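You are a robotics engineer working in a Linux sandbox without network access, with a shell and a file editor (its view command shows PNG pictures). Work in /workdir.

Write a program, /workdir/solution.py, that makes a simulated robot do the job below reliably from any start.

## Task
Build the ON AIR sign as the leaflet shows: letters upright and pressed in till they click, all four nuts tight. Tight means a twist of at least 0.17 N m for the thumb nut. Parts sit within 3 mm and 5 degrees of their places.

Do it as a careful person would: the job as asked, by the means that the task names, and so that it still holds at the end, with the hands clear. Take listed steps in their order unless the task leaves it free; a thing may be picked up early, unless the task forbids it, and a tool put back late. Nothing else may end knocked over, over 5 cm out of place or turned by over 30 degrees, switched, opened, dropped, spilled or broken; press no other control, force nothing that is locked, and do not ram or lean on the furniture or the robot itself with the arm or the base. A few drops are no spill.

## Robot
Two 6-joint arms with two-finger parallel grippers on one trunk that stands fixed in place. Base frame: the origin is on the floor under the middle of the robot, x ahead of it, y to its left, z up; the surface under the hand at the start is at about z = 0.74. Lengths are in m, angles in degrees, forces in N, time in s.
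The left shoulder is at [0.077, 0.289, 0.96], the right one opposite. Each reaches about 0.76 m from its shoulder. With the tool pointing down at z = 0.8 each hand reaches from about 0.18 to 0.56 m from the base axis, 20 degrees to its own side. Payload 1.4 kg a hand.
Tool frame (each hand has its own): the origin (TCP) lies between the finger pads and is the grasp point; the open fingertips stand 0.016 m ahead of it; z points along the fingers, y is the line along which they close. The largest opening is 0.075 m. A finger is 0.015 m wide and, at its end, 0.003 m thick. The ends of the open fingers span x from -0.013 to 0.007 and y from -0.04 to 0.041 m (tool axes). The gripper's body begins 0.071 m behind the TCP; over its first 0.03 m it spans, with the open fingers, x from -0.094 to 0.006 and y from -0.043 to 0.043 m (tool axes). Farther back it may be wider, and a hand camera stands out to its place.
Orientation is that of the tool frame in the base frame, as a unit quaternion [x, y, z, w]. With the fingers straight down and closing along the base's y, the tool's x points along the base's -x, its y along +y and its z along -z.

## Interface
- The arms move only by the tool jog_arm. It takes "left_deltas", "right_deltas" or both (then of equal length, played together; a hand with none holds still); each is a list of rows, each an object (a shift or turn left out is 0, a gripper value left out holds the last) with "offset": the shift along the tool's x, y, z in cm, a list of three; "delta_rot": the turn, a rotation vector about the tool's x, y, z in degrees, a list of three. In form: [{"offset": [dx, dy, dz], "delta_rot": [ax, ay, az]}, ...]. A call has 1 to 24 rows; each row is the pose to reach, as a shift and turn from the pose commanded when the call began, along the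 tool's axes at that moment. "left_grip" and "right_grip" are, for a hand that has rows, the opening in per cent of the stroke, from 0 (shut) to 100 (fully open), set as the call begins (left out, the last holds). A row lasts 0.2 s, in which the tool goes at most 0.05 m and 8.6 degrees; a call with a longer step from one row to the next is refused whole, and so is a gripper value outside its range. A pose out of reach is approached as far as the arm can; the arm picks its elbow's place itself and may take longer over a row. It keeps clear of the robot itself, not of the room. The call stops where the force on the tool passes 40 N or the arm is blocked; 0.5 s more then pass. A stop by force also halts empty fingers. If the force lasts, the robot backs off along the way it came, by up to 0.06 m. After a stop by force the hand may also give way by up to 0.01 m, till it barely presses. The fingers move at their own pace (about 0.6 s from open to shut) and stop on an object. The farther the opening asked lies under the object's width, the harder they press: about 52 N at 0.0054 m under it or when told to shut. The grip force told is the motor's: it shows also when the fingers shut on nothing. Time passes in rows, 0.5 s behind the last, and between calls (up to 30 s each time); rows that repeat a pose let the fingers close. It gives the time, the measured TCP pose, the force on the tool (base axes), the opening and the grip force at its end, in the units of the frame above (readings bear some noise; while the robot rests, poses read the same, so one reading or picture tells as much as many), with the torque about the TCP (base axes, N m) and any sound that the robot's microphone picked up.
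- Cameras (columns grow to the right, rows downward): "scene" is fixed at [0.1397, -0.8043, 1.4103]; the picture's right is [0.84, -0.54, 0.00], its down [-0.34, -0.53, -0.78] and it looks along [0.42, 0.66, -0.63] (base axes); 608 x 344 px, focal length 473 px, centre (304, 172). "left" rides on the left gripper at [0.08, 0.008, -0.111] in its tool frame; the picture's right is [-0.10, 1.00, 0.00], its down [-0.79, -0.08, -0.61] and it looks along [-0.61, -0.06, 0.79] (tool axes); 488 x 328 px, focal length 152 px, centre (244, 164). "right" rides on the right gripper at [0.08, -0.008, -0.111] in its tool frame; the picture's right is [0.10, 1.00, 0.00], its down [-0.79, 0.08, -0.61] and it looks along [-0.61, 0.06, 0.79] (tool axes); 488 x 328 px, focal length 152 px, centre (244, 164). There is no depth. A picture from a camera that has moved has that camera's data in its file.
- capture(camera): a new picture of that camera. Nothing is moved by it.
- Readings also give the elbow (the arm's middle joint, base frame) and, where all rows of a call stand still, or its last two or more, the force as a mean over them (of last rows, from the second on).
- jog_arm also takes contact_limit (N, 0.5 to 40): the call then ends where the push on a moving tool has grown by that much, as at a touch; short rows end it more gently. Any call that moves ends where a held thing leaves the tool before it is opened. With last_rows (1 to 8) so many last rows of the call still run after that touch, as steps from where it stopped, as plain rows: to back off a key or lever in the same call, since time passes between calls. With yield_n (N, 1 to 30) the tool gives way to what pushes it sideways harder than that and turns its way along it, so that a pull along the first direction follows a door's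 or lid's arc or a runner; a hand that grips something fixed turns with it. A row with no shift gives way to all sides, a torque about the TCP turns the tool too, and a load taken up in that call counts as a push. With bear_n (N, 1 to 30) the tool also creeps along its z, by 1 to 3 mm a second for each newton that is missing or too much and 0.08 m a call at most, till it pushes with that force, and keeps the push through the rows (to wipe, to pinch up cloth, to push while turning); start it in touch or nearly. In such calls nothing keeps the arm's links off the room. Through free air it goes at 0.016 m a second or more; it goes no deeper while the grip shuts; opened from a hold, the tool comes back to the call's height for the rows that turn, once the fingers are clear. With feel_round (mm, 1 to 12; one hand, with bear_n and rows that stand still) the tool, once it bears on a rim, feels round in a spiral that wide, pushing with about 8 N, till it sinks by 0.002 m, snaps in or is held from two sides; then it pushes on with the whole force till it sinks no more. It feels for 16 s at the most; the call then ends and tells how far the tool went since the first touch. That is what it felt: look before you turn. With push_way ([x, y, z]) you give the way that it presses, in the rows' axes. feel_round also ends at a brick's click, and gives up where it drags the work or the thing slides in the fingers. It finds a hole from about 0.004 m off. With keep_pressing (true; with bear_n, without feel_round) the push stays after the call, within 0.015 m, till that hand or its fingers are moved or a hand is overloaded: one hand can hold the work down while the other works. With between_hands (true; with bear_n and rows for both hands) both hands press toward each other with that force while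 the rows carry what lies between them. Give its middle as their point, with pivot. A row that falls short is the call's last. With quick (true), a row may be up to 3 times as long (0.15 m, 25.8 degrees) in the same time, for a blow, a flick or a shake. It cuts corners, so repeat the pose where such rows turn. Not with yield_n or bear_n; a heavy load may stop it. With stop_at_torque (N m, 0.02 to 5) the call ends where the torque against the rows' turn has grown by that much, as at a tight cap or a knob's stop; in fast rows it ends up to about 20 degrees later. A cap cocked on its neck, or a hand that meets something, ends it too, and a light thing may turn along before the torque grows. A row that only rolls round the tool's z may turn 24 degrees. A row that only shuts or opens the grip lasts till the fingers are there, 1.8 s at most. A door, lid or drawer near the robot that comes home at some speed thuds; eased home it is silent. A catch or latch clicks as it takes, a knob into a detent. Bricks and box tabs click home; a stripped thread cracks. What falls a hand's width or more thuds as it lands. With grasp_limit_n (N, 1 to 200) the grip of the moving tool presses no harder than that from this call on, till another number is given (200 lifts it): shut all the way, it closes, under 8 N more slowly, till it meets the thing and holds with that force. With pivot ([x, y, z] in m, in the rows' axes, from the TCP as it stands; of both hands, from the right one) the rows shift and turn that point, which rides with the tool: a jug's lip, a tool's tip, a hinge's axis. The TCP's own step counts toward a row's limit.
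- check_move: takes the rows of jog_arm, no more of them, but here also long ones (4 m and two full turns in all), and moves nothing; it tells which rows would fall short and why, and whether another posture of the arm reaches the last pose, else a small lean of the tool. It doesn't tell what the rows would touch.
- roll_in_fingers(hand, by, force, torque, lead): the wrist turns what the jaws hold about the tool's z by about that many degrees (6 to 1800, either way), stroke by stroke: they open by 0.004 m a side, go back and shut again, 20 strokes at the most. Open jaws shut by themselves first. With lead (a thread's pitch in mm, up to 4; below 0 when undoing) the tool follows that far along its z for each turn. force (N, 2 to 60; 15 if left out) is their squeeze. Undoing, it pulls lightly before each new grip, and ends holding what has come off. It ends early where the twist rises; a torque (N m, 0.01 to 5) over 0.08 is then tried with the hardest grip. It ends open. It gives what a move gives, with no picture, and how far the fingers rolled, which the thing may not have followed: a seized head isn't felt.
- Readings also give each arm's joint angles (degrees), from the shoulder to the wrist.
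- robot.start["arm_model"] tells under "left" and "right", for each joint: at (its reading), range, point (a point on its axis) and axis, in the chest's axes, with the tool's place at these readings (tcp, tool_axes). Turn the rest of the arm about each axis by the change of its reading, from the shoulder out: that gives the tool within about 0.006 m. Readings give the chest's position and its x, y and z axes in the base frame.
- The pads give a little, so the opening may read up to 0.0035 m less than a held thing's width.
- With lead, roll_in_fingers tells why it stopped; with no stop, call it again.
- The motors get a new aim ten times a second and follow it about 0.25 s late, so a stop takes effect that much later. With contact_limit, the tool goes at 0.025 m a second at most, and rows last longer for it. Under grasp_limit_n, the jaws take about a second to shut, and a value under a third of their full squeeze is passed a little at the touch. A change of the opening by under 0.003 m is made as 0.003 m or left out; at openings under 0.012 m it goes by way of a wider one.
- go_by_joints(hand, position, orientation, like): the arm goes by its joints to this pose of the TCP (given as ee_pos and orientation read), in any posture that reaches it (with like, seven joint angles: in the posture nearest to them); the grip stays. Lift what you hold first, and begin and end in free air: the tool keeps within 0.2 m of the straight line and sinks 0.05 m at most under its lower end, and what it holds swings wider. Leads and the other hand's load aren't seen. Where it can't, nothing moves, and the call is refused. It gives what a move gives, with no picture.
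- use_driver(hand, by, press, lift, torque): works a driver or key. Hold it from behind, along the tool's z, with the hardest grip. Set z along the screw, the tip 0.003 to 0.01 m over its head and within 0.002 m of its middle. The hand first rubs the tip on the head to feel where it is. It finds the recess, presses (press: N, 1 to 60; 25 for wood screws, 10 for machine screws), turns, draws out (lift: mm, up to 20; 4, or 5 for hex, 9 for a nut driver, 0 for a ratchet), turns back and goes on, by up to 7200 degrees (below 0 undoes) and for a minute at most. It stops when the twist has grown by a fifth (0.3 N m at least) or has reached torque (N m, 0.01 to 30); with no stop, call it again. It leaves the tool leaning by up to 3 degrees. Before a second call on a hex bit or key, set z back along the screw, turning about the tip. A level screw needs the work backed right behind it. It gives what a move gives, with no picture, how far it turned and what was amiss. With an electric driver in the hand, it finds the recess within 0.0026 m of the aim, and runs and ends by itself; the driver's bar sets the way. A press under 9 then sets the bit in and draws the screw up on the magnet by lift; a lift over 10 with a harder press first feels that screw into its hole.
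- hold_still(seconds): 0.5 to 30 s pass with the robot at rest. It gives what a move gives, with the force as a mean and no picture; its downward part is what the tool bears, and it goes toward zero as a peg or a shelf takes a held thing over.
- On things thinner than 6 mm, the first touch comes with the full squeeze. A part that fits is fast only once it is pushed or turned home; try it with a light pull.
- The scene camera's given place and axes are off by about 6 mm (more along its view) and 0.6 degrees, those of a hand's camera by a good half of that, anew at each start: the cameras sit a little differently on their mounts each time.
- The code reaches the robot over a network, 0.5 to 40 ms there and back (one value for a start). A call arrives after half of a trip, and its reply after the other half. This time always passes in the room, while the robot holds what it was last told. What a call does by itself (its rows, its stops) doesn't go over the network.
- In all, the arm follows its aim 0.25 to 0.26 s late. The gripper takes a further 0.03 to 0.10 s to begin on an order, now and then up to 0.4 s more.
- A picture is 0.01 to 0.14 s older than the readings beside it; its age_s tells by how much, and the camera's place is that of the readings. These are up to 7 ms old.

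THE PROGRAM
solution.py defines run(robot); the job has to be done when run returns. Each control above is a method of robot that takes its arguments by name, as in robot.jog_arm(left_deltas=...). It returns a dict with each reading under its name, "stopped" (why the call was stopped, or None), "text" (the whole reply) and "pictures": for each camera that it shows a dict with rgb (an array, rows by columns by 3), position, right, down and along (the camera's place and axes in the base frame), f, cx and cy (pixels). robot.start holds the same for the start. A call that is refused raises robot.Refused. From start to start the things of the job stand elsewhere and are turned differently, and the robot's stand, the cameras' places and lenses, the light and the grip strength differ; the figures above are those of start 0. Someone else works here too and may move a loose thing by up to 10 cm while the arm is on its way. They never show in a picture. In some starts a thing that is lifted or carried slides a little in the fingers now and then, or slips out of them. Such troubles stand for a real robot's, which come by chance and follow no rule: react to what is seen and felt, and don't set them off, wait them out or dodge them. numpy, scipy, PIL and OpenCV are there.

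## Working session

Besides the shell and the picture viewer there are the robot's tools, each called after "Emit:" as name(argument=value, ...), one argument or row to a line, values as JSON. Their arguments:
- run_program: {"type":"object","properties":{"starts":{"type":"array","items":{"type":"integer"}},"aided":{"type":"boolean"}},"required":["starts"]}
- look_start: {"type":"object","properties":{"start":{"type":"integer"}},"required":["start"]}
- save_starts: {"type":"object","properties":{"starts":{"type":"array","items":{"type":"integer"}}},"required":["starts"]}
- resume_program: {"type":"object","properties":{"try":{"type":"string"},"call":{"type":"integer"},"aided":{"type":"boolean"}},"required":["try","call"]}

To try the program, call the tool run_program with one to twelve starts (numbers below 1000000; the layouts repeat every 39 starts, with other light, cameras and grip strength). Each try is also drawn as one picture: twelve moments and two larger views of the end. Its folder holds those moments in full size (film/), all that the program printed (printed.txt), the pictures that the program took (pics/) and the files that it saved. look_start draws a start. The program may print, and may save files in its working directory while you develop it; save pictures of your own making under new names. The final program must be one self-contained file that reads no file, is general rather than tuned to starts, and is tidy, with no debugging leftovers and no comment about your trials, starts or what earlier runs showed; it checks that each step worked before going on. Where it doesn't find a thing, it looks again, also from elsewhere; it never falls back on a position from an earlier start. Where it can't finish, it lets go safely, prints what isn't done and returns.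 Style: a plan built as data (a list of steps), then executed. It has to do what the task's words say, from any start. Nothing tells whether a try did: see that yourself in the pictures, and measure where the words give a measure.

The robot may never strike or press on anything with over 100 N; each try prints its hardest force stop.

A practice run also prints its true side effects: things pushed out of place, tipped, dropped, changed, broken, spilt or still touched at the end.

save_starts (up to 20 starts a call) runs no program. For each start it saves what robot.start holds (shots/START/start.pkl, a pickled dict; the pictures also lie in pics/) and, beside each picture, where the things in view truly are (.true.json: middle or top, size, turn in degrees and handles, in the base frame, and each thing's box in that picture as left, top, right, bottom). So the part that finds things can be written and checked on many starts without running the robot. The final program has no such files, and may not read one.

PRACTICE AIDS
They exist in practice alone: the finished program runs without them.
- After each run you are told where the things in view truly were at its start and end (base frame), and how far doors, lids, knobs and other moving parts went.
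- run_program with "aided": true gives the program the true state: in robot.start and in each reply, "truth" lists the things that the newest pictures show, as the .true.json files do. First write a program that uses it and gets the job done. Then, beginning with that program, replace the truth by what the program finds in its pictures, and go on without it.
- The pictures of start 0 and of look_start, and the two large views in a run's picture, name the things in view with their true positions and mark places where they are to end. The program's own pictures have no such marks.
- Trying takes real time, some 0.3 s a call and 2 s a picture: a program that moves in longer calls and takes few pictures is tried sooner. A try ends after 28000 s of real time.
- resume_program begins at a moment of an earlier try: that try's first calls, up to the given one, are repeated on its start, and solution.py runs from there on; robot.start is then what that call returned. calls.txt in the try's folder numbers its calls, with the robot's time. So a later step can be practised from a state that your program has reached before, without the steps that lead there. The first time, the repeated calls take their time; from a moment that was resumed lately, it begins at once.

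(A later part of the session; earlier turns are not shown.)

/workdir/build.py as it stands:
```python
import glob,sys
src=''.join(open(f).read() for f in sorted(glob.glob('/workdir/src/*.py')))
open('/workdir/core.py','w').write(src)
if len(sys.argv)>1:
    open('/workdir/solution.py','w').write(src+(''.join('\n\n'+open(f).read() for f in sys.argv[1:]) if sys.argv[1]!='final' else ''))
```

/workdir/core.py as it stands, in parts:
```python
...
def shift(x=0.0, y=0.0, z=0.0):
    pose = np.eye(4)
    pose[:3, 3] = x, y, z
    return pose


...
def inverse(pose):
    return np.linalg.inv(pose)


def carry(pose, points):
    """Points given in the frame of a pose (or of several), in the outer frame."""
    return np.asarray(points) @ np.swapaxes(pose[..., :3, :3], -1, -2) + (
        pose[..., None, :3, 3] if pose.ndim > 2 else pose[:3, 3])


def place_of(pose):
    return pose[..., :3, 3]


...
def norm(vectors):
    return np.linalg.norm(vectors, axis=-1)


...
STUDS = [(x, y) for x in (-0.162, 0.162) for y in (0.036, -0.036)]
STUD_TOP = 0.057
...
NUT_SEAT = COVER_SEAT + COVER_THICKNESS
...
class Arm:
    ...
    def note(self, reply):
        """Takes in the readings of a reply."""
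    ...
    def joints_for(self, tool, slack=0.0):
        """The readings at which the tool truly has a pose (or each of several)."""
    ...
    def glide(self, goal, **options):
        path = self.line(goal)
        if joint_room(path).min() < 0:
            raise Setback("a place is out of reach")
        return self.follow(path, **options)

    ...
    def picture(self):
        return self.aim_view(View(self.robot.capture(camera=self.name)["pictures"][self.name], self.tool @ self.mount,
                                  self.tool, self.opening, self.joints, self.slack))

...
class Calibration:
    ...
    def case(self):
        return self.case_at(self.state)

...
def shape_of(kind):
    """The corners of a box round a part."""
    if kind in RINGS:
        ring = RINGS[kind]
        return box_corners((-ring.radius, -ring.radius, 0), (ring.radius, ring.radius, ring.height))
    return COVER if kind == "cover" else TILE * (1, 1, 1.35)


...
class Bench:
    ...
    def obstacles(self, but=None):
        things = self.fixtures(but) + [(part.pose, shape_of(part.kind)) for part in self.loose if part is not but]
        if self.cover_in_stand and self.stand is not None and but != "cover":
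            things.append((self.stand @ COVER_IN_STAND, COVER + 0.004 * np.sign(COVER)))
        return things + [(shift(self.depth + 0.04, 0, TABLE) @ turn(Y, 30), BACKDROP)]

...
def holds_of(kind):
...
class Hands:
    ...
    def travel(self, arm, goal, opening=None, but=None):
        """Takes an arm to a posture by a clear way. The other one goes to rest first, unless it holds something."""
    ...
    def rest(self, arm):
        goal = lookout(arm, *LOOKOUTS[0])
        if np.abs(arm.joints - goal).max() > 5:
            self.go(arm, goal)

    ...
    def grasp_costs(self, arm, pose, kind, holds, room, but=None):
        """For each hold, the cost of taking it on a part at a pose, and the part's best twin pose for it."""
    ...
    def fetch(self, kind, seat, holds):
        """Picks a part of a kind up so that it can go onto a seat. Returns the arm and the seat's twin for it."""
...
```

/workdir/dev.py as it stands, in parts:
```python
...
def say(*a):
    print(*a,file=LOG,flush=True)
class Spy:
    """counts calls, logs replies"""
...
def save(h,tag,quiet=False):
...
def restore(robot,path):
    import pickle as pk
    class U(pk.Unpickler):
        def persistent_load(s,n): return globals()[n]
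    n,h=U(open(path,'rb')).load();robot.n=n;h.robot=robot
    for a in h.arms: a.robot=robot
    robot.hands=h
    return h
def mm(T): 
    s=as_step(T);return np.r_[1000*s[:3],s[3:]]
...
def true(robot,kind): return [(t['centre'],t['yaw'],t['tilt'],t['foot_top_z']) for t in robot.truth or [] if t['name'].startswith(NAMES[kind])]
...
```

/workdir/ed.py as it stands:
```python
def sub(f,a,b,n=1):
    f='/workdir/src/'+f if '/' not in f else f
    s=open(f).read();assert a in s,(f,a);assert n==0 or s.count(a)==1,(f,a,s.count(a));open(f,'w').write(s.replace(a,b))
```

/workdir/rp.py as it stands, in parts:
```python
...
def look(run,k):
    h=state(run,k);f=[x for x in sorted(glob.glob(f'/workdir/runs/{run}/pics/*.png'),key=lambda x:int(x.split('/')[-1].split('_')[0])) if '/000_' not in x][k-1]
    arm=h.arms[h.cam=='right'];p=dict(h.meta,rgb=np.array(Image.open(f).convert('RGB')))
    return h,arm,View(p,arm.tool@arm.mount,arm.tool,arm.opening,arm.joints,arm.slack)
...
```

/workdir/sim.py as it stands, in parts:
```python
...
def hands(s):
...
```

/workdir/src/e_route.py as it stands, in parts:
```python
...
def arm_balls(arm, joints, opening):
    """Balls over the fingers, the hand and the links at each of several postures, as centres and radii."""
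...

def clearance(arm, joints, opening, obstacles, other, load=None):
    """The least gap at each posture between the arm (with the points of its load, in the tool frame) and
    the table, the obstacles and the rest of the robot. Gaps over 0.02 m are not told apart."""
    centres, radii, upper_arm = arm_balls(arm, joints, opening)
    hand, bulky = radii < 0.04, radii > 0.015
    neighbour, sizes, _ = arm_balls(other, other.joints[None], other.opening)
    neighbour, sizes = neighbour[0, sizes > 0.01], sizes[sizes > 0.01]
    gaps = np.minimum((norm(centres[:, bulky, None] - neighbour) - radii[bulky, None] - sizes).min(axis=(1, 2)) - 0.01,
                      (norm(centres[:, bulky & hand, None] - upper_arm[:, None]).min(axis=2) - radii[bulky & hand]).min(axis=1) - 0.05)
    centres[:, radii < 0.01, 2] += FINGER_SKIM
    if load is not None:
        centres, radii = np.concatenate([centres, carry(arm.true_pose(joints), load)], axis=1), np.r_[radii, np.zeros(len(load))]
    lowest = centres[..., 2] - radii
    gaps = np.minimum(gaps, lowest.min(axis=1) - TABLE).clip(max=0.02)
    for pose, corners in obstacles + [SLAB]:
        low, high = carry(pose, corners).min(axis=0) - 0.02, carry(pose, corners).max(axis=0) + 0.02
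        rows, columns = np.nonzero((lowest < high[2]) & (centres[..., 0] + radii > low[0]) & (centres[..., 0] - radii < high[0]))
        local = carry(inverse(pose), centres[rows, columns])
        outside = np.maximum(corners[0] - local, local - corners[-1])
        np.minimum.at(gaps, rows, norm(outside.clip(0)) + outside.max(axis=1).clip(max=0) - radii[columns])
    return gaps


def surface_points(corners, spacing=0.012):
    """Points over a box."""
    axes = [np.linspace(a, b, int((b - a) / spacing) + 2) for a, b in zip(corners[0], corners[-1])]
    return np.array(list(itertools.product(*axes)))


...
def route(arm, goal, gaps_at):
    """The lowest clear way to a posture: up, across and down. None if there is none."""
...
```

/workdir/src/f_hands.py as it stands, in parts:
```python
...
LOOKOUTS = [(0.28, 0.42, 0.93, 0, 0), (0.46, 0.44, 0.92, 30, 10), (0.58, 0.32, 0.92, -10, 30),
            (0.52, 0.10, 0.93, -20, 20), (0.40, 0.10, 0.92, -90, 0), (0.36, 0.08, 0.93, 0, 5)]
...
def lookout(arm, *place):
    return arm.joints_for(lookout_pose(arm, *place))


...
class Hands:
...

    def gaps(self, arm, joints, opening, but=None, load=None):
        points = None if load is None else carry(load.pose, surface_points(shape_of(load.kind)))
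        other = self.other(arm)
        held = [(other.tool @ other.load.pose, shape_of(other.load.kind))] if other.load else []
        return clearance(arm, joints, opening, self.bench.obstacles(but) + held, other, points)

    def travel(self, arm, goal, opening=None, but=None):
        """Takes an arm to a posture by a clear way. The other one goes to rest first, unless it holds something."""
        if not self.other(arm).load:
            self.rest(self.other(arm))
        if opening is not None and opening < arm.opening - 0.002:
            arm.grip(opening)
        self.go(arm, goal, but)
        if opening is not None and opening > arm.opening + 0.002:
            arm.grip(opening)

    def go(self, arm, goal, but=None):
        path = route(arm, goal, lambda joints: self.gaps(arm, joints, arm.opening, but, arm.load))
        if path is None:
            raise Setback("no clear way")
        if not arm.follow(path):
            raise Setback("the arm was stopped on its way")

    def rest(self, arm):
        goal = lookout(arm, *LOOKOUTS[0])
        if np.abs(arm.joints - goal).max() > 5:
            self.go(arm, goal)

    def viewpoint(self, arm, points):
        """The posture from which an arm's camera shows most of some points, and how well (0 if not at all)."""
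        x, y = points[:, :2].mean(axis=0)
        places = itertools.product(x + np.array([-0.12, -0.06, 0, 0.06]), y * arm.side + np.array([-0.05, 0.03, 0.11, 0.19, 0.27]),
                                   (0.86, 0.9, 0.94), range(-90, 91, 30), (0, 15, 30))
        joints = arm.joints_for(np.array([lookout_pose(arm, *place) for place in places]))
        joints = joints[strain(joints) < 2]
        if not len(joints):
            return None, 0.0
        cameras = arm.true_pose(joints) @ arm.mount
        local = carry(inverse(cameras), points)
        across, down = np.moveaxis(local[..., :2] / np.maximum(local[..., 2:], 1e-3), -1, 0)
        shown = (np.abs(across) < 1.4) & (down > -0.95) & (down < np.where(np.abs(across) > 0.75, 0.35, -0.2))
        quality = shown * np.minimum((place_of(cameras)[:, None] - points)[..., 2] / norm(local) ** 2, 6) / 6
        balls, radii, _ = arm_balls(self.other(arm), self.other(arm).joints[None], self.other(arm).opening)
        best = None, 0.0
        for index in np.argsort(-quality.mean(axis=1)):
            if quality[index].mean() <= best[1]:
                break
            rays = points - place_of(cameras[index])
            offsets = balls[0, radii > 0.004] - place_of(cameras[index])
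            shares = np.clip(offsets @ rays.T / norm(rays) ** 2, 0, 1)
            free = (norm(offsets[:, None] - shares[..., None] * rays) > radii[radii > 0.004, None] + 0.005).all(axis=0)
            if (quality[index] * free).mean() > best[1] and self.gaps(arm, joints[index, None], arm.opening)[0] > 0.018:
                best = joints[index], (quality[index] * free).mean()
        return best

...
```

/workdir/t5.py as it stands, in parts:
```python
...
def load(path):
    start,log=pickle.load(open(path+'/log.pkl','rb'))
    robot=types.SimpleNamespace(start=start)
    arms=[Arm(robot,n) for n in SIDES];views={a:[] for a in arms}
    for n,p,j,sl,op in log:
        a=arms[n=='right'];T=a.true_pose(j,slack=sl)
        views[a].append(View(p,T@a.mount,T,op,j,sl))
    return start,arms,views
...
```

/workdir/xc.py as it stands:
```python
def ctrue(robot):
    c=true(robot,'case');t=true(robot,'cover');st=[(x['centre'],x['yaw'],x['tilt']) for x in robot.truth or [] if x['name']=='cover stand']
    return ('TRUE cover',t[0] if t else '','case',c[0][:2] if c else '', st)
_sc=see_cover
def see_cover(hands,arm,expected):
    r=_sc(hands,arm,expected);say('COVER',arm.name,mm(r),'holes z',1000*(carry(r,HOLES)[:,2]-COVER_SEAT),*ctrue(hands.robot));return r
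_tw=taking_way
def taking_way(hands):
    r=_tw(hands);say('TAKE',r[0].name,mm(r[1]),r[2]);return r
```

```bash
cd /workdir; cat > x8.py <<'EOF'
def run(robot):
    robot=Spy(robot);h=restore(robot,'/workdir/runs/036_start4/ck/seated.pkl')
    b=h.bench
    say('case',mm(b.case),'cover',mm(b.cover),[(p.kind,place_of(p.pose)[:2]) for p in b.loose])
    holds=[x for x in holds_of('nut') if x.pitch==0]
    for i,xy in enumerate(STUDS):
        say('stud',i,place_of(b.case@shift(*xy)),[ (a.name,h.grasp_costs(a,b.case@shift(*xy,STUD_TOP),'nut',holds,0.012)[0]) for a in h.arms])
    for a in h.arms: h.rest(a)
    seat=shift(*STUDS[0],NUT_SEAT)
    arm,seat=h.fetch('nut',seat,holds)
    save(h,'picked')
    for hgt in (0.04,0.018,0.008):
        goal=b.case@shift(z=STUD_TOP-NUT_SEAT+hgt)@seat@inverse(arm.load.pose)
        h.travel(arm,arm.joints_for(goal))
        h.look(arm)
    save(h,'over')
EOF
python3 build.py dev.py xc.py x8.py; cat pic.py; cat z5.py; cat rp.py; cat sim.py
```

```text
"""pic.py run k1 k2 ... -> v/a.png"""
import sys,glob,mont
run=sys.argv[1];fs=[x for x in sorted(glob.glob(f'/workdir/runs/{run}/pics/*.png'),key=lambda x:int(x.split('/')[-1].split('_')[0])) if '/000_' not in x]
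ks=[int(k) for k in sys.argv[2:] if ',' not in k];crop=[tuple(map(int,k.split(','))) for k in sys.argv[2:] if ',' in k]
mont.mont([fs[k-1 if k>0 else k] for k in ks],'/workdir/v/a.png',2 if len(ks)<=4 else 3,(1.3 if len(ks)<=4 else 1) if not crop else 440/(crop[0][2]-crop[0][0]),crop[0] if crop else None)
from rp import *
import sys
run=sys.argv[1];ims=[]
ov=dbg.spy(core)
for k in map(int,sys.argv[2:]):
    h,arm,v=look(run,k);b=h.bench
    case=b.see_case(arm,v,[]);ims.append(ov(scale=2))
    if case is None: case=b.case;print('nocase')
    fit=fit_cover(v,PANE,case@b.cover,spread(.008,(5,2,3)),[],(5,3,2,1.5));print(k,mm(case),mm(inverse(case)@fit.pose),fit.seen,fit.agreed)
    ims.append(ov(scale=2))
dbg.sheet(ims,2)
"""replay: h,arm,view=look(run,k)"""
import pickle,glob,core,dbg,numpy as np,cv2
from core import *
from PIL import Image
class U(pickle.Unpickler):
    def persistent_load(s,n): return getattr(core,n)
def state(run,tag): return U(open(f'/workdir/runs/{run}/ck/{tag}.pkl','rb')).load()[1]
def look(run,k):
    h=state(run,k);f=[x for x in sorted(glob.glob(f'/workdir/runs/{run}/pics/*.png'),key=lambda x:int(x.split('/')[-1].split('_')[0])) if '/000_' not in x][k-1]
    arm=h.arms[h.cam=='right'];p=dict(h.meta,rgb=np.array(Image.open(f).convert('RGB')))
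    return h,arm,View(p,arm.tool@arm.mount,arm.tool,arm.opening,arm.joints,arm.slack)
def mm(T):
    s=as_step(T);return np.r_[1000*s[:3],s[3:]]
"""offline Hands from a true layout"""
from core import *
from lay import layout
import types
np.set_printoptions(precision=1,suppress=True,linewidth=220)
NAMES=dict(zip('ONAIR',['red letter tile','orange letter tile','yellow letter tile','green letter tile','blue letter tile']))|{'sleeve':'spacer sleeve','nut':'thumb nut'}
def P(t): return shift(*t['centre'][:2],TABLE)@turn(Z,t['yaw'])
def hands(s):
    st={}
    for n in SIDES: st|={n+'_orientation':[0,1,0,0],n+'_ee_pos':[.3,.3*SIDES[n],.95],n+'_gripper_width':.075,n+'_wrist_force':[0,0,0]}
    h=Hands(types.SimpleNamespace(start=st));b=h.bench;L=layout(s)
    for a in h.arms: a.joints=lookout(a,*LOOKOUTS[0])
    b.case=P(L['sign case'][0]);b.stand=P(L['clear cover'][0])
    b.loose=[Part(k,P(t),1,2) for k,n in NAMES.items() for t in L[n]]
    b.depth=max([p.pose[0,3] for p in b.loose]+[carry(b.stand,COVER)[:,0].max()])
    b.bare=np.mgrid[.2:.7:.02,-.55:.55:.02].reshape(2,-1).T
    return h
def before_cover(h):
    b=h.bench;b.loose=[p for p in b.loose if p.kind=='nut']
    b.fitted=[(k,shift(x,0,POCKET_FLOOR)) for k,x in POCKETS.items()]+[('sleeve',shift(*xy,CASE_TOP)) for xy in STUDS]
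    return h
```

Emit:
resume_program(
  try="036_start4",
  call=398,
  aided=true,
)

```text
start 4: the program crashed; ended at 605 s after 27 calls; force stops 0; side effects: none; picture: runs/043_start4/film.png
truly, at the start (base frame, m): sign case middle [0.37, 0.048, 0.768], turned -90.0 degrees; spacer sleeve middle [0.57, -0.164, 0.75], turned -127.0 degrees; spacer sleeve middle [0.24, -0.082, 0.75], turned -135.0 degrees; spacer sleeve middle [0.554, -0.11, 0.75], turned 138.0 degrees; spacer sleeve middle [0.489, -0.334, 0.75], turned -36.0 degrees; clear cover middle [0.481, 0.023, 0.802], turned -88.0 degrees; red letter tile middle [0.284, 0.444, 0.749], turned 63.0 degrees; orange letter tile middle [0.226, 0.134, 0.749], turned -59.0 degrees; yellow letter tile middle [0.584, 0.132, 0.749], turned 50.0 degrees; green letter tile middle [0.401, 0.443, 0.749], turned -87.0 degrees; blue letter tile middle [0.274, 0.284, 0.749], turned 135.0 degrees; thumb nut middle [0.466, -0.208, 0.747], turned -131.0 degrees; thumb nut middle [0.609, -0.118, 0.747], turned -109.0 degrees; thumb nut middle [0.302, -0.238, 0.747], turned 102.0 degrees; thumb nut middle [0.388, -0.248, 0.747], turned 20.0 degrees; cover stand middle [0.481, 0.023, 0.752], turned -88.0 degrees
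truly, at the end (base frame, m): sign case middle [0.37, 0.048, 0.768], turned -90.0 degrees; spacer sleeve middle [0.406, -0.114, 0.771], turned 61.0 degrees; spacer sleeve middle [0.404, 0.21, 0.771], turned -158.0 degrees; spacer sleeve middle [0.335, -0.115, 0.771], turned -102.0 degrees; clear cover middle [0.37, 0.048, 0.783], turned -90.0 degrees; red letter tile middle [0.369, 0.164, 0.766], turned 91.0 degrees; orange letter tile middle [0.369, 0.112, 0.766], turned -89.0 degrees; yellow letter tile middle [0.37, 0.036, 0.766], turned -89.0 degrees; green letter tile middle [0.37, -0.016, 0.766], turned 90.0 degrees; blue letter tile middle [0.371, -0.068, 0.766], turned -89.0 degrees; thumb nut middle [0.466, -0.208, 0.747], turned -131.0 degrees; thumb nut middle [0.258, 0.082, 0.747], turned -47.0 degrees; thumb nut middle [0.302, -0.238, 0.747], turned 102.0 degrees; thumb nut middle [0.388, -0.248, 0.747], turned 20.0 degrees; cover stand middle [0.479, 0.024, 0.752], turned -88.0 degrees
Traceback (most recent call last):
  File "solution.py", line 1931, in run
    arm,seat=h.fetch('nut',seat,holds)
             ~~~~~~~^^^^^^^^^^^^^^^^^^
  File "solution.py", line 1561, in fetch
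    self.pick(relay[0], other, relay[1])
    ~~~~~~~~~^^^^^^^^^^^^^^^^^^^^^^^^^^^
  File "solution.py", line 1888, in g
    t=time.time();r=f(*a,**k)
                    ~^^^^^^^^
  File "solution.py", line 1404, in pick
    view = self.find(arm, part, lambda: twin_for() @ hold.pose, hold.width + PICK_ROOM)
  File "solution.py", line 1394, in find
    raise Setback(f"the {part.kind} is not where it was")
<run_path>.Setback: the nut is not where it was
```

```bash
cd /workdir; cat runs/043_start4/log.txt | cut -c1-260; python3 pic.py 043_start4 1 2 3 4
```

```text
case [372.67  47.07 740.     0.     0.   -89.31] cover [ 0.11  0.14 43.86 -0.64 -0.14 -0.39] [('nut', array([ 0.61, -0.12])), ('nut', array([ 0.39, -0.25])), ('nut', array([ 0.47, -0.21])), ('nut', array([ 0.31, -0.24]))]
stud 0 [0.41 0.21 0.74] [('left', array([0.01])), ('right', array([inf]))]
stud 1 [0.33 0.21 0.74] [('left', array([0.01])), ('right', array([inf]))]
stud 2 [ 0.41 -0.11  0.74] [('left', array([inf])), ('right', array([0.02]))]
stud 3 [ 0.34 -0.12  0.74] [('left', array([inf])), ('right', array([0.02]))]
  #399 569.6 jog_ r n=17  [ 276.4 -426.2  926.5] F [1.46, -0.49, -0.1] w 0.023 
RELAY_WAY ('nut', array([ 0.61, -0.12]), 2.9, 'right', 25, 0.0246, array([0.26, 0.08])) (0.1s)
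  #400 573.4 jog_ r n=16  [ 607.2 -111.6  807. ] F [-0.99, -0.12, -0.4] w 0.023 
  #401 574.3 jog_ r n=1 {'grasp_limit_n': 200, 'right_grip': 56.8} [ 606.5 -111.5  806.7] F [-2.23, -0.88, 0.07] w 0.0428 
  #402 capture 1
LOOK  (0.3s)
  #403 577.0 jog_ r n=7  [ 603.2 -114.8  766.2] F [-1.2, -0.8, 0.8] w 0.0428 
  #404 578.3 jog_ r n=4  [ 610.4 -113.7  763. ] F [-2.81, -0.7, 1.13] w 0.0428 
  #405 579.6 jog_ r n=4  [ 609.9 -112.2  761.9] F [0.99, 0.93, 6.52] w 0.0428 
TOUCH_DOWN rise 0.8 (1.5s)
  #406 581.0 jog_ r n=4  [ 601.5 -116.2  769.2] F [-0.7, -0.3, -0.6] w 0.0428 
  #407 582.1 jog_ r n=3  [ 609.  -111.7  774.2] F [-2.4, -0.9, 0.0] w 0.0428 
  #408 583.2 jog_ r n=3  [ 602.5 -115.8  764. ] F [-0.3, 0.2, -0.4] w 0.0428 
  #409 584.5 jog_ r n=4  [ 607.3 -112.4  783.5] F [-0.7, -0.5, -1.1] w 0.0428 
  #410 585.8 jog_ r n=4  [ 605.7 -114.3  768.1] F [0.5, 0.0, 0.7] w 0.0428 
  #411 586.9 jog_ r n=3  [ 605.3 -115.5  768.4] F [-2.0, -0.2, 0.2] w 0.0428 
  #412 588.0 jog_ r n=3  [ 605.9 -115.9  778.2] F [0.1, 0.4, -0.6] w 0.0428 
  #413 589.1 jog_ r n=3  [ 608.5 -113.   772.6] F [0.6, -0.4, 0.7] w 0.0428 
  #414 590.2 jog_ r n=3  [ 605.7 -115.6  764.6] F [-0.3, 0.4, 0.6] w 0.0428 
  #415 591.5 jog_ r n=1 {'grasp_limit_n': 35, 'right_grip': 0.0} [ 605.7 -116.1  763.1] F [-0.43, 0.01, 0.75] w 0.0234 
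  #416 capture 2
LOOK held nut [ 1.68  0.15 19.8 ] in case [169.28 238.96   0.74] lean 0.2 true [170.87 236.96   0.  ] 0 (0.6s)
PICK ('right', 'nut', 25, 0.0246, array([ 2.2 ,  0.15,  2.79, -0.  , -0.  ,  0.  ])) (13.1s)
  #417 596.1 jog_ r n=20  [250.5  85.1 785. ] F [-0.2, -1.2, 0.6] w 0.0234 
  #418 capture 3
LOOK held nut [ 1.83  0.11 19.77] in case [ -29.76 -112.23   19.32] lean 0.9 true [ -30.36 -112.64   18.  ] 1 (1.2s)
  #419 598.0 jog_ r n=4  [249.6  89.5 769.3] F [0.7, -0.7, 0.3] w 0.0234 
  #420 599.3 jog_ r n=4  [250.7  91.5 766.3] F [-0.25, -1.45, 3.49] w 0.0232 
TOUCH_DOWN rise 1.6 (1.3s)
  #421 600.2 jog_ r n=2  [250.7  91.5 766.3] F [-0.43, -1.65, 3.5] w 0.0232 
  #422 601.1 jog_ r n=1 {'grasp_limit_n': 200, 'right_grip': 56.8} [251.6  93.1 767. ] F [0.03, -0.53, 1.49] w 0.0423 
  #423 602.6 jog_ r n=5  [254.7  95.8 801. ] F [0.6, 0.1, -0.3] w 0.0423 
RELAY_WAY ('nut', array([0.26, 0.08]), 11.7, 'right', 40, 0.0246, array([0.36, 0.28])) (0.4s)
  #424 604.6 jog_ r n=5  [251.   89.1 809.8] F [0.85, 1.4, -0.76] w 0.0423 
  #425 capture 4
LOOK  (1.0s)
```

View /workdir/v/a.png

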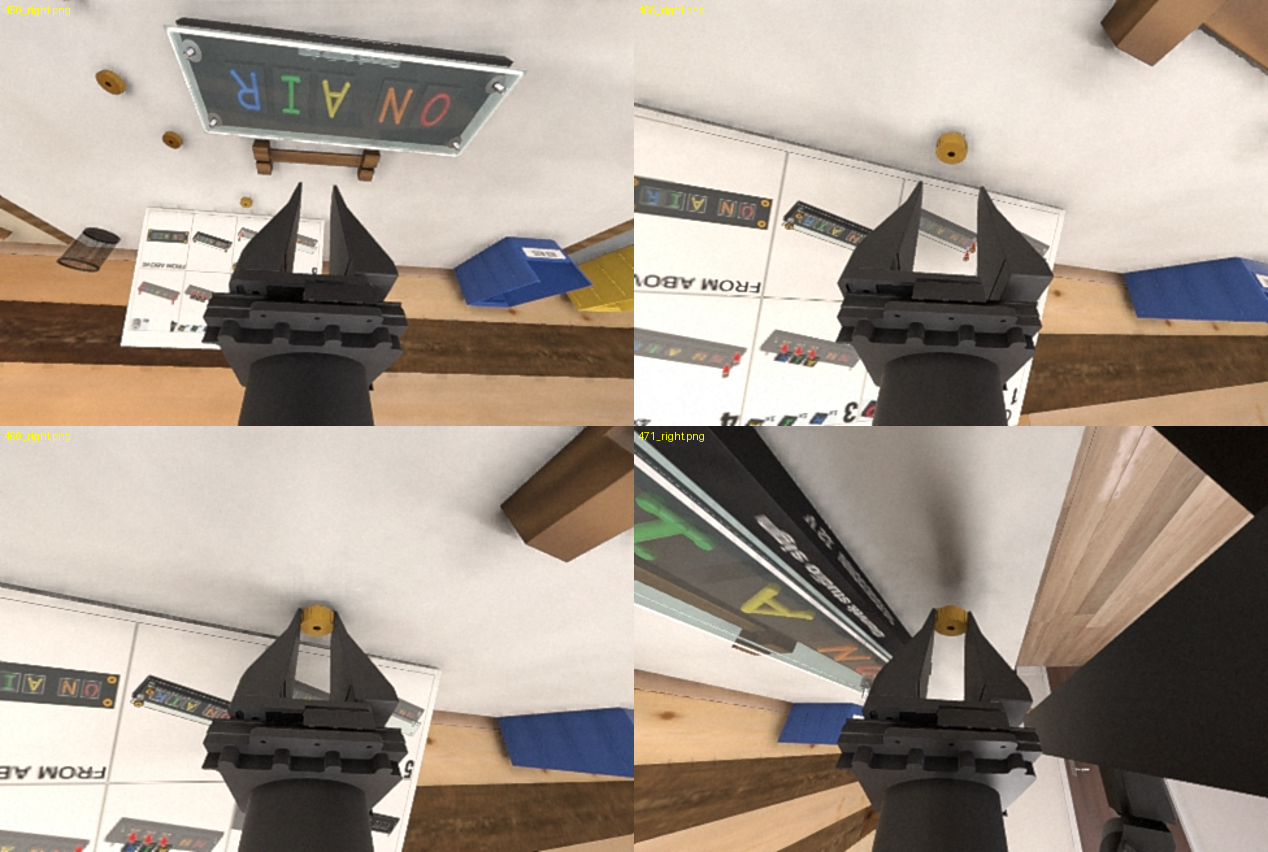

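```bash
cd /workdir; cat > e3.py <<'EOF'
from ed import sub
sub('e_route.py','''def clearance(arm, joints, opening, obstacles, other, load=None):
    """The least gap at each posture between the arm (with the points of its load, in the tool frame) and
    the table, the obstacles and the rest of the robot. Gaps over 0.02 m are not told apart."""''','''def clearance(arm, joints, opening, obstacles, other, other_joints, load=None):
    """The least gap at each posture between the arm (with the points of its load, in the tool frame) and
    the table, the obstacles and the rest of the robot. Gaps over 0.02 m are not told apart."""''')
sub('e_route.py','arm_balls(other, other.joints[None], other.opening)','arm_balls(other, other_joints[None], other.opening)')
sub('f_hands.py','''    def gaps(self, arm, joints, opening, but=None, load=None):
        points = None if load is None else carry(load.pose, surface_points(shape_of(load.kind)))
        other = self.other(arm)
        held = [(other.tool @ other.load.pose, shape_of(other.load.kind))] if other.load else []
        return clearance(arm, joints, opening, self.bench.obstacles(but) + held, other, points)
''','''    def gaps(self, arm, joints, opening, but=None):
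        """The clearance of an empty hand at some postures, once the other arm has gone to rest."""
        other = self.other(arm)
        return clearance(arm, joints, opening, self.bench.obstacles(but), other, lookout(other, *LOOKOUTS[0]))

    def gaps_now(self, arm, joints):
        """The clearance at some postures with both hands as they are."""
        other = self.other(arm)
        points = arm.load and carry(arm.load.pose, surface_points(shape_of(arm.load.kind)))
        held = [(other.tool @ other.load.pose, shape_of(other.load.kind))] if other.load else []
        return clearance(arm, joints, arm.opening, self.bench.obstacles() + held, other, other.joints, points)
''')
sub('f_hands.py','''    def travel(self, arm, goal, opening=None, but=None):''','''    def travel(self, arm, goal, opening=None):''')
sub('f_hands.py','self.go(arm, goal, but)','self.go(arm, goal)')
sub('f_hands.py','''    def go(self, arm, goal, but=None):
        path = route(arm, goal, lambda joints: self.gaps(arm, joints, arm.opening, but, arm.load))''','''    def go(self, arm, goal):
        path = route(arm, goal, lambda joints: self.gaps_now(arm, joints))''')
sub('f_hands.py','self.gaps(arm, joints[index, None], arm.opening)[0]','self.gaps_now(arm, joints[index, None])[0]')
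EOF
python3 e3.py; grep -n "travel(\|\.go(" src/*.py
cat > x8.py <<'EOF'
def nuts(robot): return [(np.round(1000*np.array(t[0])),t[1],t[2],t[3]) for t in true(robot,'nut')]
def run(robot):
    robot=Spy(robot);h=restore(robot,'/workdir/runs/036_start4/ck/seated.pkl')
    b=h.bench
    holds=[x for x in holds_of('nut') if x.pitch==0]
    for a in h.arms: h.rest(a)
    seat=shift(*STUDS[3],NUT_SEAT)
    arm,seat=h.fetch('nut',seat,holds)
    save(h,'picked')
    for hgt in (0.04,0.018,0.008):
        goal=b.case@shift(z=STUD_TOP-NUT_SEAT+hgt)@seat@inverse(arm.load.pose)
        h.travel(arm,arm.joints_for(goal)) if hgt>.03 else arm.glide(goal)
        h.look(arm)
    save(h,'over')
EOF
python3 build.py dev.py xc.py x8.py
```

```text
src/f_hands.py:91:    def travel(self, arm, goal, opening=None):
src/f_hands.py:97:        self.go(arm, goal)
src/f_hands.py:111:            self.go(arm, goal)
src/f_hands.py:194:            self.travel(arm, self.hover(arm, tool_for()), opening)
src/f_hands.py:242:        self.travel(arm, self.hover(arm, pose @ inverse(arm.load.pose), 0.02))
src/f_hands.py:256:        self.travel(arm, self.hover(arm, self.bench.case @ shift(z=lip) @ seat @ inverse(arm.load.pose), 0.018))
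src/g_cover.py:106:    hands.go(arm, joints)
src/g_cover.py:135:    hands.travel(arm, above[-1], COVER_OPENING)
src/g_cover.py:162:    hands.travel(arm, arm.joints_for(shift(z=0.022) @ way()[0]))
src/g_cover.py:198:    hands.travel(arm, hands.hover(arm, tool, 0.03), 0.0)
```

Emit:
resume_program(
  try="036_start4",
  call=398,
  aided=true,
)

```text
start 4: the program ran to its end; ended at 588 s after 17 calls; force stops 0; side effects: ns nut2 is still touched; picture: runs/044_start4/film.png
truly, at the start (base frame, m): sign case middle [0.37, 0.048, 0.768], turned -90.0 degrees; spacer sleeve middle [0.57, -0.164, 0.75], turned -127.0 degrees; spacer sleeve middle [0.24, -0.082, 0.75], turned -135.0 degrees; spacer sleeve middle [0.554, -0.11, 0.75], turned 138.0 degrees; spacer sleeve middle [0.489, -0.334, 0.75], turned -36.0 degrees; clear cover middle [0.481, 0.023, 0.802], turned -88.0 degrees; red letter tile middle [0.284, 0.444, 0.749], turned 63.0 degrees; orange letter tile middle [0.226, 0.134, 0.749], turned -59.0 degrees; yellow letter tile middle [0.584, 0.132, 0.749], turned 50.0 degrees; green letter tile middle [0.401, 0.443, 0.749], turned -87.0 degrees; blue letter tile middle [0.274, 0.284, 0.749], turned 135.0 degrees; thumb nut middle [0.466, -0.208, 0.747], turned -131.0 degrees; thumb nut middle [0.609, -0.118, 0.747], turned -109.0 degrees; thumb nut middle [0.302, -0.238, 0.747], turned 102.0 degrees; thumb nut middle [0.388, -0.248, 0.747], turned 20.0 degrees; cover stand middle [0.481, 0.023, 0.752], turned -88.0 degrees
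truly, at the end (base frame, m): sign case middle [0.37, 0.048, 0.768], turned -90.0 degrees; spacer sleeve middle [0.406, -0.114, 0.771], turned 61.0 degrees; spacer sleeve middle [0.404, 0.21, 0.771], turned -158.0 degrees; spacer sleeve middle [0.335, -0.115, 0.771], turned -102.0 degrees; spacer sleeve middle [0.332, 0.209, 0.771], turned 58.0 degrees; clear cover middle [0.37, 0.048, 0.783], turned -90.0 degrees; red letter tile middle [0.369, 0.164, 0.766], turned 91.0 degrees; orange letter tile middle [0.369, 0.112, 0.766], turned -89.0 degrees; yellow letter tile middle [0.37, 0.036, 0.766], turned -89.0 degrees; green letter tile middle [0.37, -0.016, 0.766], turned 90.0 degrees; blue letter tile middle [0.371, -0.068, 0.766], turned -89.0 degrees; thumb nut middle [0.466, -0.208, 0.747], turned -131.0 degrees; thumb nut middle [0.609, -0.118, 0.747], turned -109.0 degrees; thumb nut middle [0.334, -0.115, 0.811], turned 117.0 degrees; thumb nut middle [0.388, -0.248, 0.747], turned 20.0 degrees; cover stand middle [0.479, 0.024, 0.752], turned -88.0 degrees
```

```bash
cd /workdir; R=$(ls -d runs/* | tail -1); cat $R/log.txt | cut -c1-260 | tail -22; python3 pic.py $(basename $R) -4 -3 -2 -1
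```

```text
LOOK  (0.8s)
  #403 575.7 jog_ r n=7  [ 303.1 -234.8  758. ] F [-0.4, -0.2, 0.6] w 0.0428 
  #404 577.0 jog_ r n=4  [ 303.7 -236.2  754.8] F [-0.65, 0.99, 8.22] w 0.0428 
TOUCH_DOWN rise 2.3 (0.6s)
  #405 578.3 jog_ r n=4  [ 304.5 -236.8  775.4] F [0.0, 0.2, -0.7] w 0.0428 
  #406 579.4 jog_ r n=3  [ 299.6 -236.4  761.7] F [-0.3, -0.3, 0.5] w 0.0428 
  #407 580.5 jog_ r n=3  [ 304.8 -235.7  759.9] F [-0.8, -0.3, -0.1] w 0.0428 
  #408 581.8 jog_ r n=1 {'grasp_limit_n': 35, 'right_grip': 0.0} [ 305.7 -236.2  759.8] F [-0.83, -0.15, 0.67] w 0.0239 
  #409 capture 2
LOOK held nut [ 2.65 -0.17 21.05] in case [287.49 -70.15   2.33] lean 0.1 true [286.16 -71.45   0.  ] 0 (0.8s)
PICK ('right', 'nut', 0, 0.0246, array([-2.65, -0.17, -0.55,  0.  , -0.  , -0.  ])) (8.1s)
CHECKPOINT picked 409
  #410 584.7 jog_ r n=9  [ 336.1 -107.9  856.1] F [-1.53, -0.66, -0.37] w 0.0239 
  #411 capture 3
LOOK case [-0.95 -0.07 -0.22 -0.12] held nut [ 2.38 -0.48 21.07] in case [164.85 -36.09  96.23] lean 0.4 true [163.64 -37.61  95.  ] 0 (0.6s)
  #412 586.1 jog_ r n=4  [ 337.3 -105.4  834.4] F [0.4, 0.1, 0.4] w 0.0239 
  #413 capture 4
LOOK held nut [ 2.18 -0.85 21.11] in case [161.89 -34.67  74.32] lean 0.3 true [161.57 -36.92  73.  ] 0 (0.9s)
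  #414 587.8 jog_ r n=3  [ 335.3 -106.1  824.6] F [0.1, 0.3, 0.2] w 0.0239 
  #415 capture 5
LOOK held nut [ 1.8  -0.54 21.15] in case [162.34 -36.68  64.64] lean 0.4 true [162.56 -37.93  63.  ] 0 (0.9s)
CHECKPOINT over 415
```

View /workdir/v/a.png

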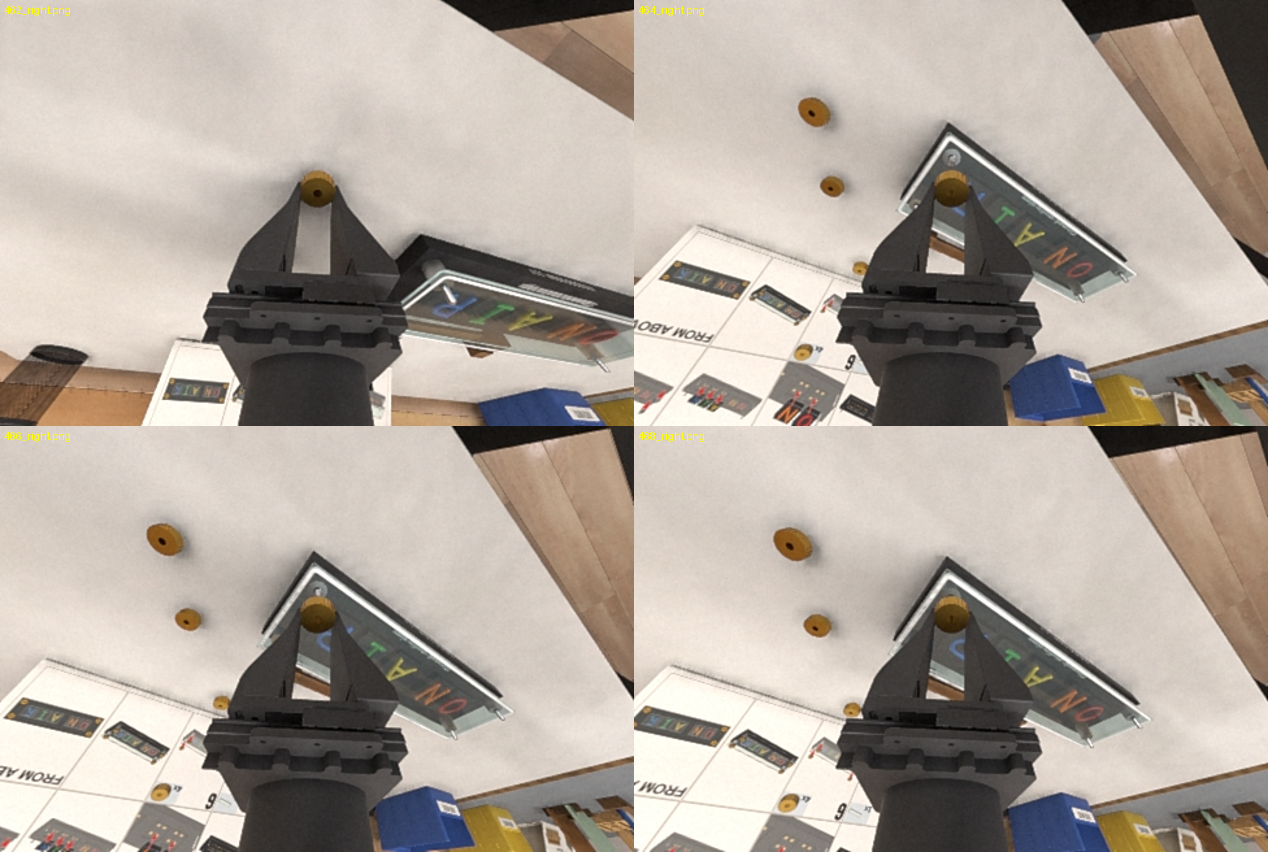

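```bash
cd /workdir; cat > x9.py <<'EOF'
def nut(robot,arm):
    arm.picture();t=min(true(robot,'nut'),key=lambda t:norm(np.array(t[0])-place_of(arm.tool)));c=true(robot,'case')
    say('NUT',t,'tool',mm(inverse(robot.hands.bench.case)@arm.tool)[:3],'case',c[0][:2] if c else '')
def run(robot):
    robot=Spy(robot);h=restore(robot,'/workdir/runs/044_start4/ck/over.pkl')
    b=h.bench;arm=h.arms[1]
    t=arm.tool
    for d in (0.004,0.008,0.011,0.014,0.017):
        arm.glide(shift(z=-d)@t,rest=2);nut(robot,arm)
        if arm.force[2]>3: break
    save(h,'on')
    for i in range(3):
        r=arm.note(robot.roll_in_fingers(hand='right',by=360,lead=1.0,torque=0.25));say(r['text']);nut(robot,arm)
    save(h,'rolled')
EOF
python3 build.py dev.py xc.py x9.py
```

```text
(no output)
```

Emit:
resume_program(
  try="044_start4",
  call=415,
  aided=true,
)

```text
start 4: the program ran to its end; ended at 697 s after 16 calls; force stops 0; side effects: none; picture: runs/045_start4/film.png
truly, at the start (base frame, m): sign case middle [0.37, 0.048, 0.768], turned -90.0 degrees; spacer sleeve middle [0.57, -0.164, 0.75], turned -127.0 degrees; spacer sleeve middle [0.24, -0.082, 0.75], turned -135.0 degrees; spacer sleeve middle [0.554, -0.11, 0.75], turned 138.0 degrees; spacer sleeve middle [0.489, -0.334, 0.75], turned -36.0 degrees; clear cover middle [0.481, 0.023, 0.802], turned -88.0 degrees; red letter tile middle [0.284, 0.444, 0.749], turned 63.0 degrees; orange letter tile middle [0.226, 0.134, 0.749], turned -59.0 degrees; yellow letter tile middle [0.584, 0.132, 0.749], turned 50.0 degrees; green letter tile middle [0.401, 0.443, 0.749], turned -87.0 degrees; blue letter tile middle [0.274, 0.284, 0.749], turned 135.0 degrees; thumb nut middle [0.466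, -0.208, 0.747], turned -131.0 degrees; thumb nut middle [0.609, -0.118, 0.747], turned -109.0 degrees; thumb nut middle [0.302, -0.238, 0.747], turned 102.0 degrees; thumb nut middle [0.388, -0.248, 0.747], turned 20.0 degrees; cover stand middle [0.481, 0.023, 0.752], turned -88.0 degrees
truly, at the end (base frame, m): sign case middle [0.369, 0.048, 0.768], turned -90.0 degrees; spacer sleeve middle [0.405, -0.114, 0.771], turned 60.0 degrees; spacer sleeve middle [0.404, 0.21, 0.771], turned -158.0 degrees; spacer sleeve middle [0.333, -0.115, 0.771], turned -102.0 degrees; spacer sleeve middle [0.332, 0.209, 0.771], turned 58.0 degrees; clear cover middle [0.37, 0.049, 0.783], turned -90.0 degrees; red letter tile middle [0.368, 0.164, 0.766], turned 90.0 degrees; orange letter tile middle [0.368, 0.112, 0.766], turned -89.0 degrees; yellow letter tile middle [0.369, 0.036, 0.766], turned -90.0 degrees; green letter tile middle [0.369, -0.016, 0.766], turned 90.0 degrees; blue letter tile middle [0.369, -0.068, 0.766], turned -90.0 degrees; thumb nut middle [0.466, -0.208, 0.747], turned -131.0 degrees; thumb nut middle [0.609, -0.118, 0.747], turned -109.0 degrees; thumb nut middle [0.333, -0.114, 0.796], turned 101.0 degrees; thumb nut middle [0.388, -0.248, 0.747], turned 20.0 degrees; cover stand middle [0.479, 0.024, 0.752], turned -88.0 degrees
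```

```bash
cd /workdir; R=$(ls -d runs/* | tail -1); cat $R/log.txt | grep -v "^left_\|capture"| cut -c1-460 | head -70; python3 pic.py $(basename $R) -4 -3 -2 -1
```

```text
  #416 589.1 jog_ r n=4  [ 335.8 -105.4  821.1] F [0.05, 0.11, 0.23] w 0.0239 
NUT ([0.334, -0.115, 0.807], 117.0, 0, [0.8, 0.815]) tool [160.33 -34.76  82.25] case ([0.37, 0.048, 0.768], -90.0)
  #418 590.4 jog_ r n=4  [ 336.5 -106.1  816.7] F [-0.12, -0.12, -0.01] w 0.0239 
NUT ([0.334, -0.115, 0.803], 117.0, 0, [0.795, 0.81]) tool [160.79 -34.3   77.86] case ([0.37, 0.048, 0.768], -90.0)
  #420 591.7 jog_ r n=4  [ 335.9 -105.7  813.2] F [0.54, -0.4, 1.65] w 0.0238 
NUT ([0.335, -0.114, 0.799], 116.0, 0, [0.792, 0.807]) tool [160.55 -34.82  74.38] case ([0.369, 0.048, 0.768], -90.0)
  #422 593.0 jog_ r n=4  [ 336.2 -106.6  813.1] F [-0.97, -0.42, 2.41] w 0.0238 
NUT ([0.335, -0.114, 0.799], 116.0, 0, [0.792, 0.807]) tool [161.1  -34.76  74.3 ] case ([0.369, 0.048, 0.768], -90.0)
  #424 594.4 jog_ r n=4  [ 336.2 -105.5  812.8] F [0.33, -0.5, 5.76] w 0.0238 
NUT ([0.335, -0.114, 0.799], 116.0, 0, [0.792, 0.807]) tool [160.22 -34.61  73.97] case ([0.369, 0.048, 0.768], -90.0)
CHECKPOINT on 425
  #426 632.3 roll r n=0 {'by': 360, 'lead': 1.0, 'torque': 0.25} [ 335.7 -102.2  807. ] F [-0.95, -0.93, -0.37] w 0.0582 T [-0.01, -0.03, 0.02] fingers rolled: 360.0 | strokes: 4
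time_s: 632.3
right_ee_pos: [0.3357, -0.1022, 0.807]
right_orientation: [-0.292, 0.956, 0.0, 0.001]
right_wrist_force: [-0.4, -0.3, -0.2]
right_mean force: [-0.95, -0.93, -0.37]
right_ft_torque: [-0.01, -0.03, 0.02]
right_gripper_width: 0.0582
right_grip_force: 0.0
right_joint angles: [35.5, 34.0, 0.0, 101.1, 44.8, 90.0, 1.5]
right_elbow: [0.1971, -0.203, 1.179]
chest position: [0.0, 0.0001, 0.96]
chest axes: [[1.0, 0.0, 0.0], [0.0, 1.0, 0.0], [0.0, 0.0, 1.0]]
fingers rolled: 360.0
strokes: 4
NUT ([0.334, -0.114, 0.798], 115.0, 0, [0.791, 0.806]) tool [157.06 -34.89  68.31] case ([0.369, 0.048, 0.768], -90.0)
  #428 665.4 roll r n=0 {'by': 360, 'lead': 1.0, 'torque': 0.25} [ 331.7 -102.7  804.9] F [-0.61, -1.14, -0.27] w 0.0384 T [-0.04, -0.03, 0.02] fingers rolled: 360.0 | strokes: 4
time_s: 665.4
right_ee_pos: [0.3317, -0.1027, 0.8049]
right_orientation: [-0.297, 0.955, -0.001, -0.002]
right_wrist_force: [-0.4, -1.3, -0.2]
right_mean force: [-0.61, -1.14, -0.27]
right_ft_torque: [-0.04, -0.03, 0.02]
right_gripper_width: 0.0384
right_grip_force: 0.1
right_joint angles: [35.9, 33.9, 0.0, 102.1, 44.3, 90.0, 1.2]
right_elbow: [0.195, -0.202, 1.1788]
chest position: [0.0, 0.0001, 0.96]
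chest axes: [[1.0, 0.0, 0.0], [0.0, 1.0, 0.0], [0.0, 0.0, 1.0]]
fingers rolled: 360.0
strokes: 4
NUT ([0.333, -0.114, 0.797], 105.0, 0, [0.79, 0.805]) tool [157.6  -38.84  66.26] case ([0.369, 0.048, 0.768], -90.0)
  #430 697.2 roll r n=0 {'by': 360, 'lead': 1.0, 'torque': 0.25} [ 332.  -104.3  804.2] F [-0.14, -0.89, -0.21] w 0.0358 T [-0.03, -0.01, 0.05] fingers rolled: 360.0 | strokes: 4
time_s: 697.2
right_ee_pos: [0.332, -0.1043, 0.8042]
right_orientation: [-0.306, 0.952, 0.0, -0.001]
right_wrist_force: [-0.4, -0.6, 0.3]
right_mean force: [-0.14, -0.89, -0.21]
right_ft_torque: [-0.03, -0.01, 0.05]
right_gripper_width: 0.0358
right_grip_force: 0.1
right_joint angles: [35.8, 33.7, 0.0, 102.4, 43.9, 90.0, 0.1]
right_elbow: [0.195, -0.203, 1.1799]
chest position: [0.0, 0.0001, 0.96]
chest axes: [[1.0, 0.0, 0.0], [0.0, 1.0, 0.0], [0.0, 0.0, 1.0]]
fingers rolled: 360.0
strokes: 4
NUT ([0.333, -0.114, 0.796], 101.0, 0, [0.789, 0.804]) tool [159.22 -38.6   65.58] case ([0.369, 0.048, 0.768], -90.0)
CHECKPOINT rolled 431
```

```bash
cd /workdir; cat > x9.py <<'EOF'
def nut(robot,arm):
    arm.picture();t=min(true(robot,'nut'),key=lambda t:norm(np.array(t[0])-place_of(arm.tool)));c=true(robot,'case')
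    say('NUT',t,'tool',mm(inverse(robot.hands.bench.case)@arm.tool)[:3],'case',c[0][:2] if c else '')
def run(robot):
    robot=Spy(robot);h=restore(robot,'/workdir/runs/045_start4/ck/rolled.pkl')
    b=h.bench;arm=h.arms[1]
    for i,tq in enumerate((0.25,0.25,0.35,0.5,0.8)):
        r=arm.note(robot.roll_in_fingers(hand='right',by=1800 if i==0 else 90,lead=1.0,torque=tq));nut(robot,arm)
        save(h,f'r{i}')
    say([t for t in robot.truth if t['name'].startswith('thumb')][0])
EOF
python3 build.py dev.py xc.py x9.py
```

```text
(no output)
```

Emit:
resume_program(
  try="045_start4",
  call=431,
  aided=true,
)

```text
start 4: the program ran to its end; ended at 891 s after 10 calls; force stops 0; side effects: none; picture: runs/046_start4/film.png
truly, at the start (base frame, m): sign case middle [0.37, 0.048, 0.768], turned -90.0 degrees; spacer sleeve middle [0.57, -0.164, 0.75], turned -127.0 degrees; spacer sleeve middle [0.24, -0.082, 0.75], turned -135.0 degrees; spacer sleeve middle [0.554, -0.11, 0.75], turned 138.0 degrees; spacer sleeve middle [0.489, -0.334, 0.75], turned -36.0 degrees; clear cover middle [0.481, 0.023, 0.802], turned -88.0 degrees; red letter tile middle [0.284, 0.444, 0.749], turned 63.0 degrees; orange letter tile middle [0.226, 0.134, 0.749], turned -59.0 degrees; yellow letter tile middle [0.584, 0.132, 0.749], turned 50.0 degrees; green letter tile middle [0.401, 0.443, 0.749], turned -87.0 degrees; blue letter tile middle [0.274, 0.284, 0.749], turned 135.0 degrees; thumb nut middle [0.466, -0.208, 0.747], turned -131.0 degrees; thumb nut middle [0.609, -0.118, 0.747], turned -109.0 degrees; thumb nut middle [0.302, -0.238, 0.747], turned 102.0 degrees; thumb nut middle [0.388, -0.248, 0.747], turned 20.0 degrees; cover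 stand middle [0.481, 0.023, 0.752], turned -88.0 degrees
truly, at the end (base frame, m): sign case middle [0.369, 0.048, 0.768], turned -90.0 degrees; spacer sleeve middle [0.405, -0.114, 0.771], turned 60.0 degrees; spacer sleeve middle [0.404, 0.211, 0.771], turned -158.0 degrees; spacer sleeve middle [0.334, -0.115, 0.771], turned -102.0 degrees; spacer sleeve middle [0.332, 0.209, 0.771], turned 58.0 degrees; clear cover middle [0.37, 0.049, 0.783], turned -90.0 degrees; red letter tile middle [0.368, 0.164, 0.766], turned 90.0 degrees; orange letter tile middle [0.369, 0.112, 0.766], turned -89.0 degrees; yellow letter tile middle [0.369, 0.036, 0.766], turned -90.0 degrees; green letter tile middle [0.369, -0.016, 0.766], turned 90.0 degrees; blue letter tile middle [0.369, -0.068, 0.766], turned -90.0 degrees; thumb nut middle [0.466, -0.208, 0.747], turned -131.0 degrees; thumb nut middle [0.609, -0.118, 0.747], turned -109.0 degrees; thumb nut middle [0.333, -0.114, 0.794], turned 150.0 degrees; thumb nut middle [0.388, -0.248, 0.747], turned 20.0 degrees; cover stand middle [0.479, 0.024, 0.752], turned -88.0 degrees
```

```bash
cd /workdir; R=$(ls -d runs/* | tail -1); cat $R/log.txt | grep -v "^left_\|capture"| cut -c1-660 | head -70; python3 pic.py $(basename $R) 1 2 3 5
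```

```text
  #432 796.5 roll r n=0 {'by': 1800, 'lead': 1.0, 'torque': 0.25} [ 324.3 -111.3  806.1] F [-1.14, -0.94, 3.33] w 0.0746 T [0.02, -0.11, -0.01] fingers rolled: 640.0 | strokes: 6
NUT ([0.333, -0.114, 0.794], 135.0, 0, [0.787, 0.802]) tool [164.64 -45.    67.38] case ([0.369, 0.048, 0.768], -90.0)
CHECKPOINT r0 433
  #434 825.9 roll r n=0 {'by': 90, 'lead': 1.0, 'torque': 0.25} [ 332.7 -107.9  807.2] F [0.76, 0.28, 0.32] w 0.0561 T [0.03, 0.01, -0.01] fingers rolled: 90.0 | strokes: 2
NUT ([0.333, -0.114, 0.794], 47.0, 0, [0.787, 0.802]) tool [161.08 -37.06  68.75] case ([0.369, 0.048, 0.768], -90.0)
CHECKPOINT r1 435
  #436 847.1 roll r n=0 {'by': 90, 'lead': 1.0, 'torque': 0.35} [ 331.4 -109.   806.3] F [0.75, 0.19, 0.62] w 0.058 T [0.01, 0.02, 0.0] fingers rolled: 90.0 | strokes: 2
NUT ([0.333, -0.114, 0.794], -43.0, 0, [0.786, 0.801]) tool [162.38 -37.94  67.55] case ([0.369, 0.048, 0.768], -90.0)
CHECKPOINT r2 437
  #438 876.0 roll r n=0 {'by': 90, 'lead': 1.0, 'torque': 0.5} [ 331.3 -107.   806.8] F [0.38, 0.16, 0.42] w 0.0563 T [0.0, -0.02, -0.01] fingers rolled: 90.0 | strokes: 2
NUT ([0.333, -0.114, 0.794], -120.0, 0, [0.786, 0.801]) tool [160.18 -38.41  68.42] case ([0.369, 0.048, 0.768], -90.0)
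CHECKPOINT r3 439
  #440 891.0 roll r n=0 {'by': 90, 'lead': 1.0, 'torque': 0.8} [ 331.  -106.2  807.2] F [0.78, 0.34, 0.63] w 0.0384 T [-0.02, -0.03, 0.01] fingers rolled: 90.0 | strokes: 2
NUT ([0.333, -0.114, 0.794], 150.0, 0, [0.786, 0.801]) tool [159.67 -38.32  68.35] case ([0.369, 0.048, 0.768], -90.0)
CHECKPOINT r4 441
{'name': 'thumb nut', 'centre': [0.466, -0.208, 0.747], 'size': [0.025, 0.025, 0.015], 'yaw': -131.0, 'tilt': 0, 'foot_top_z': [0.74, 0.755]}
```

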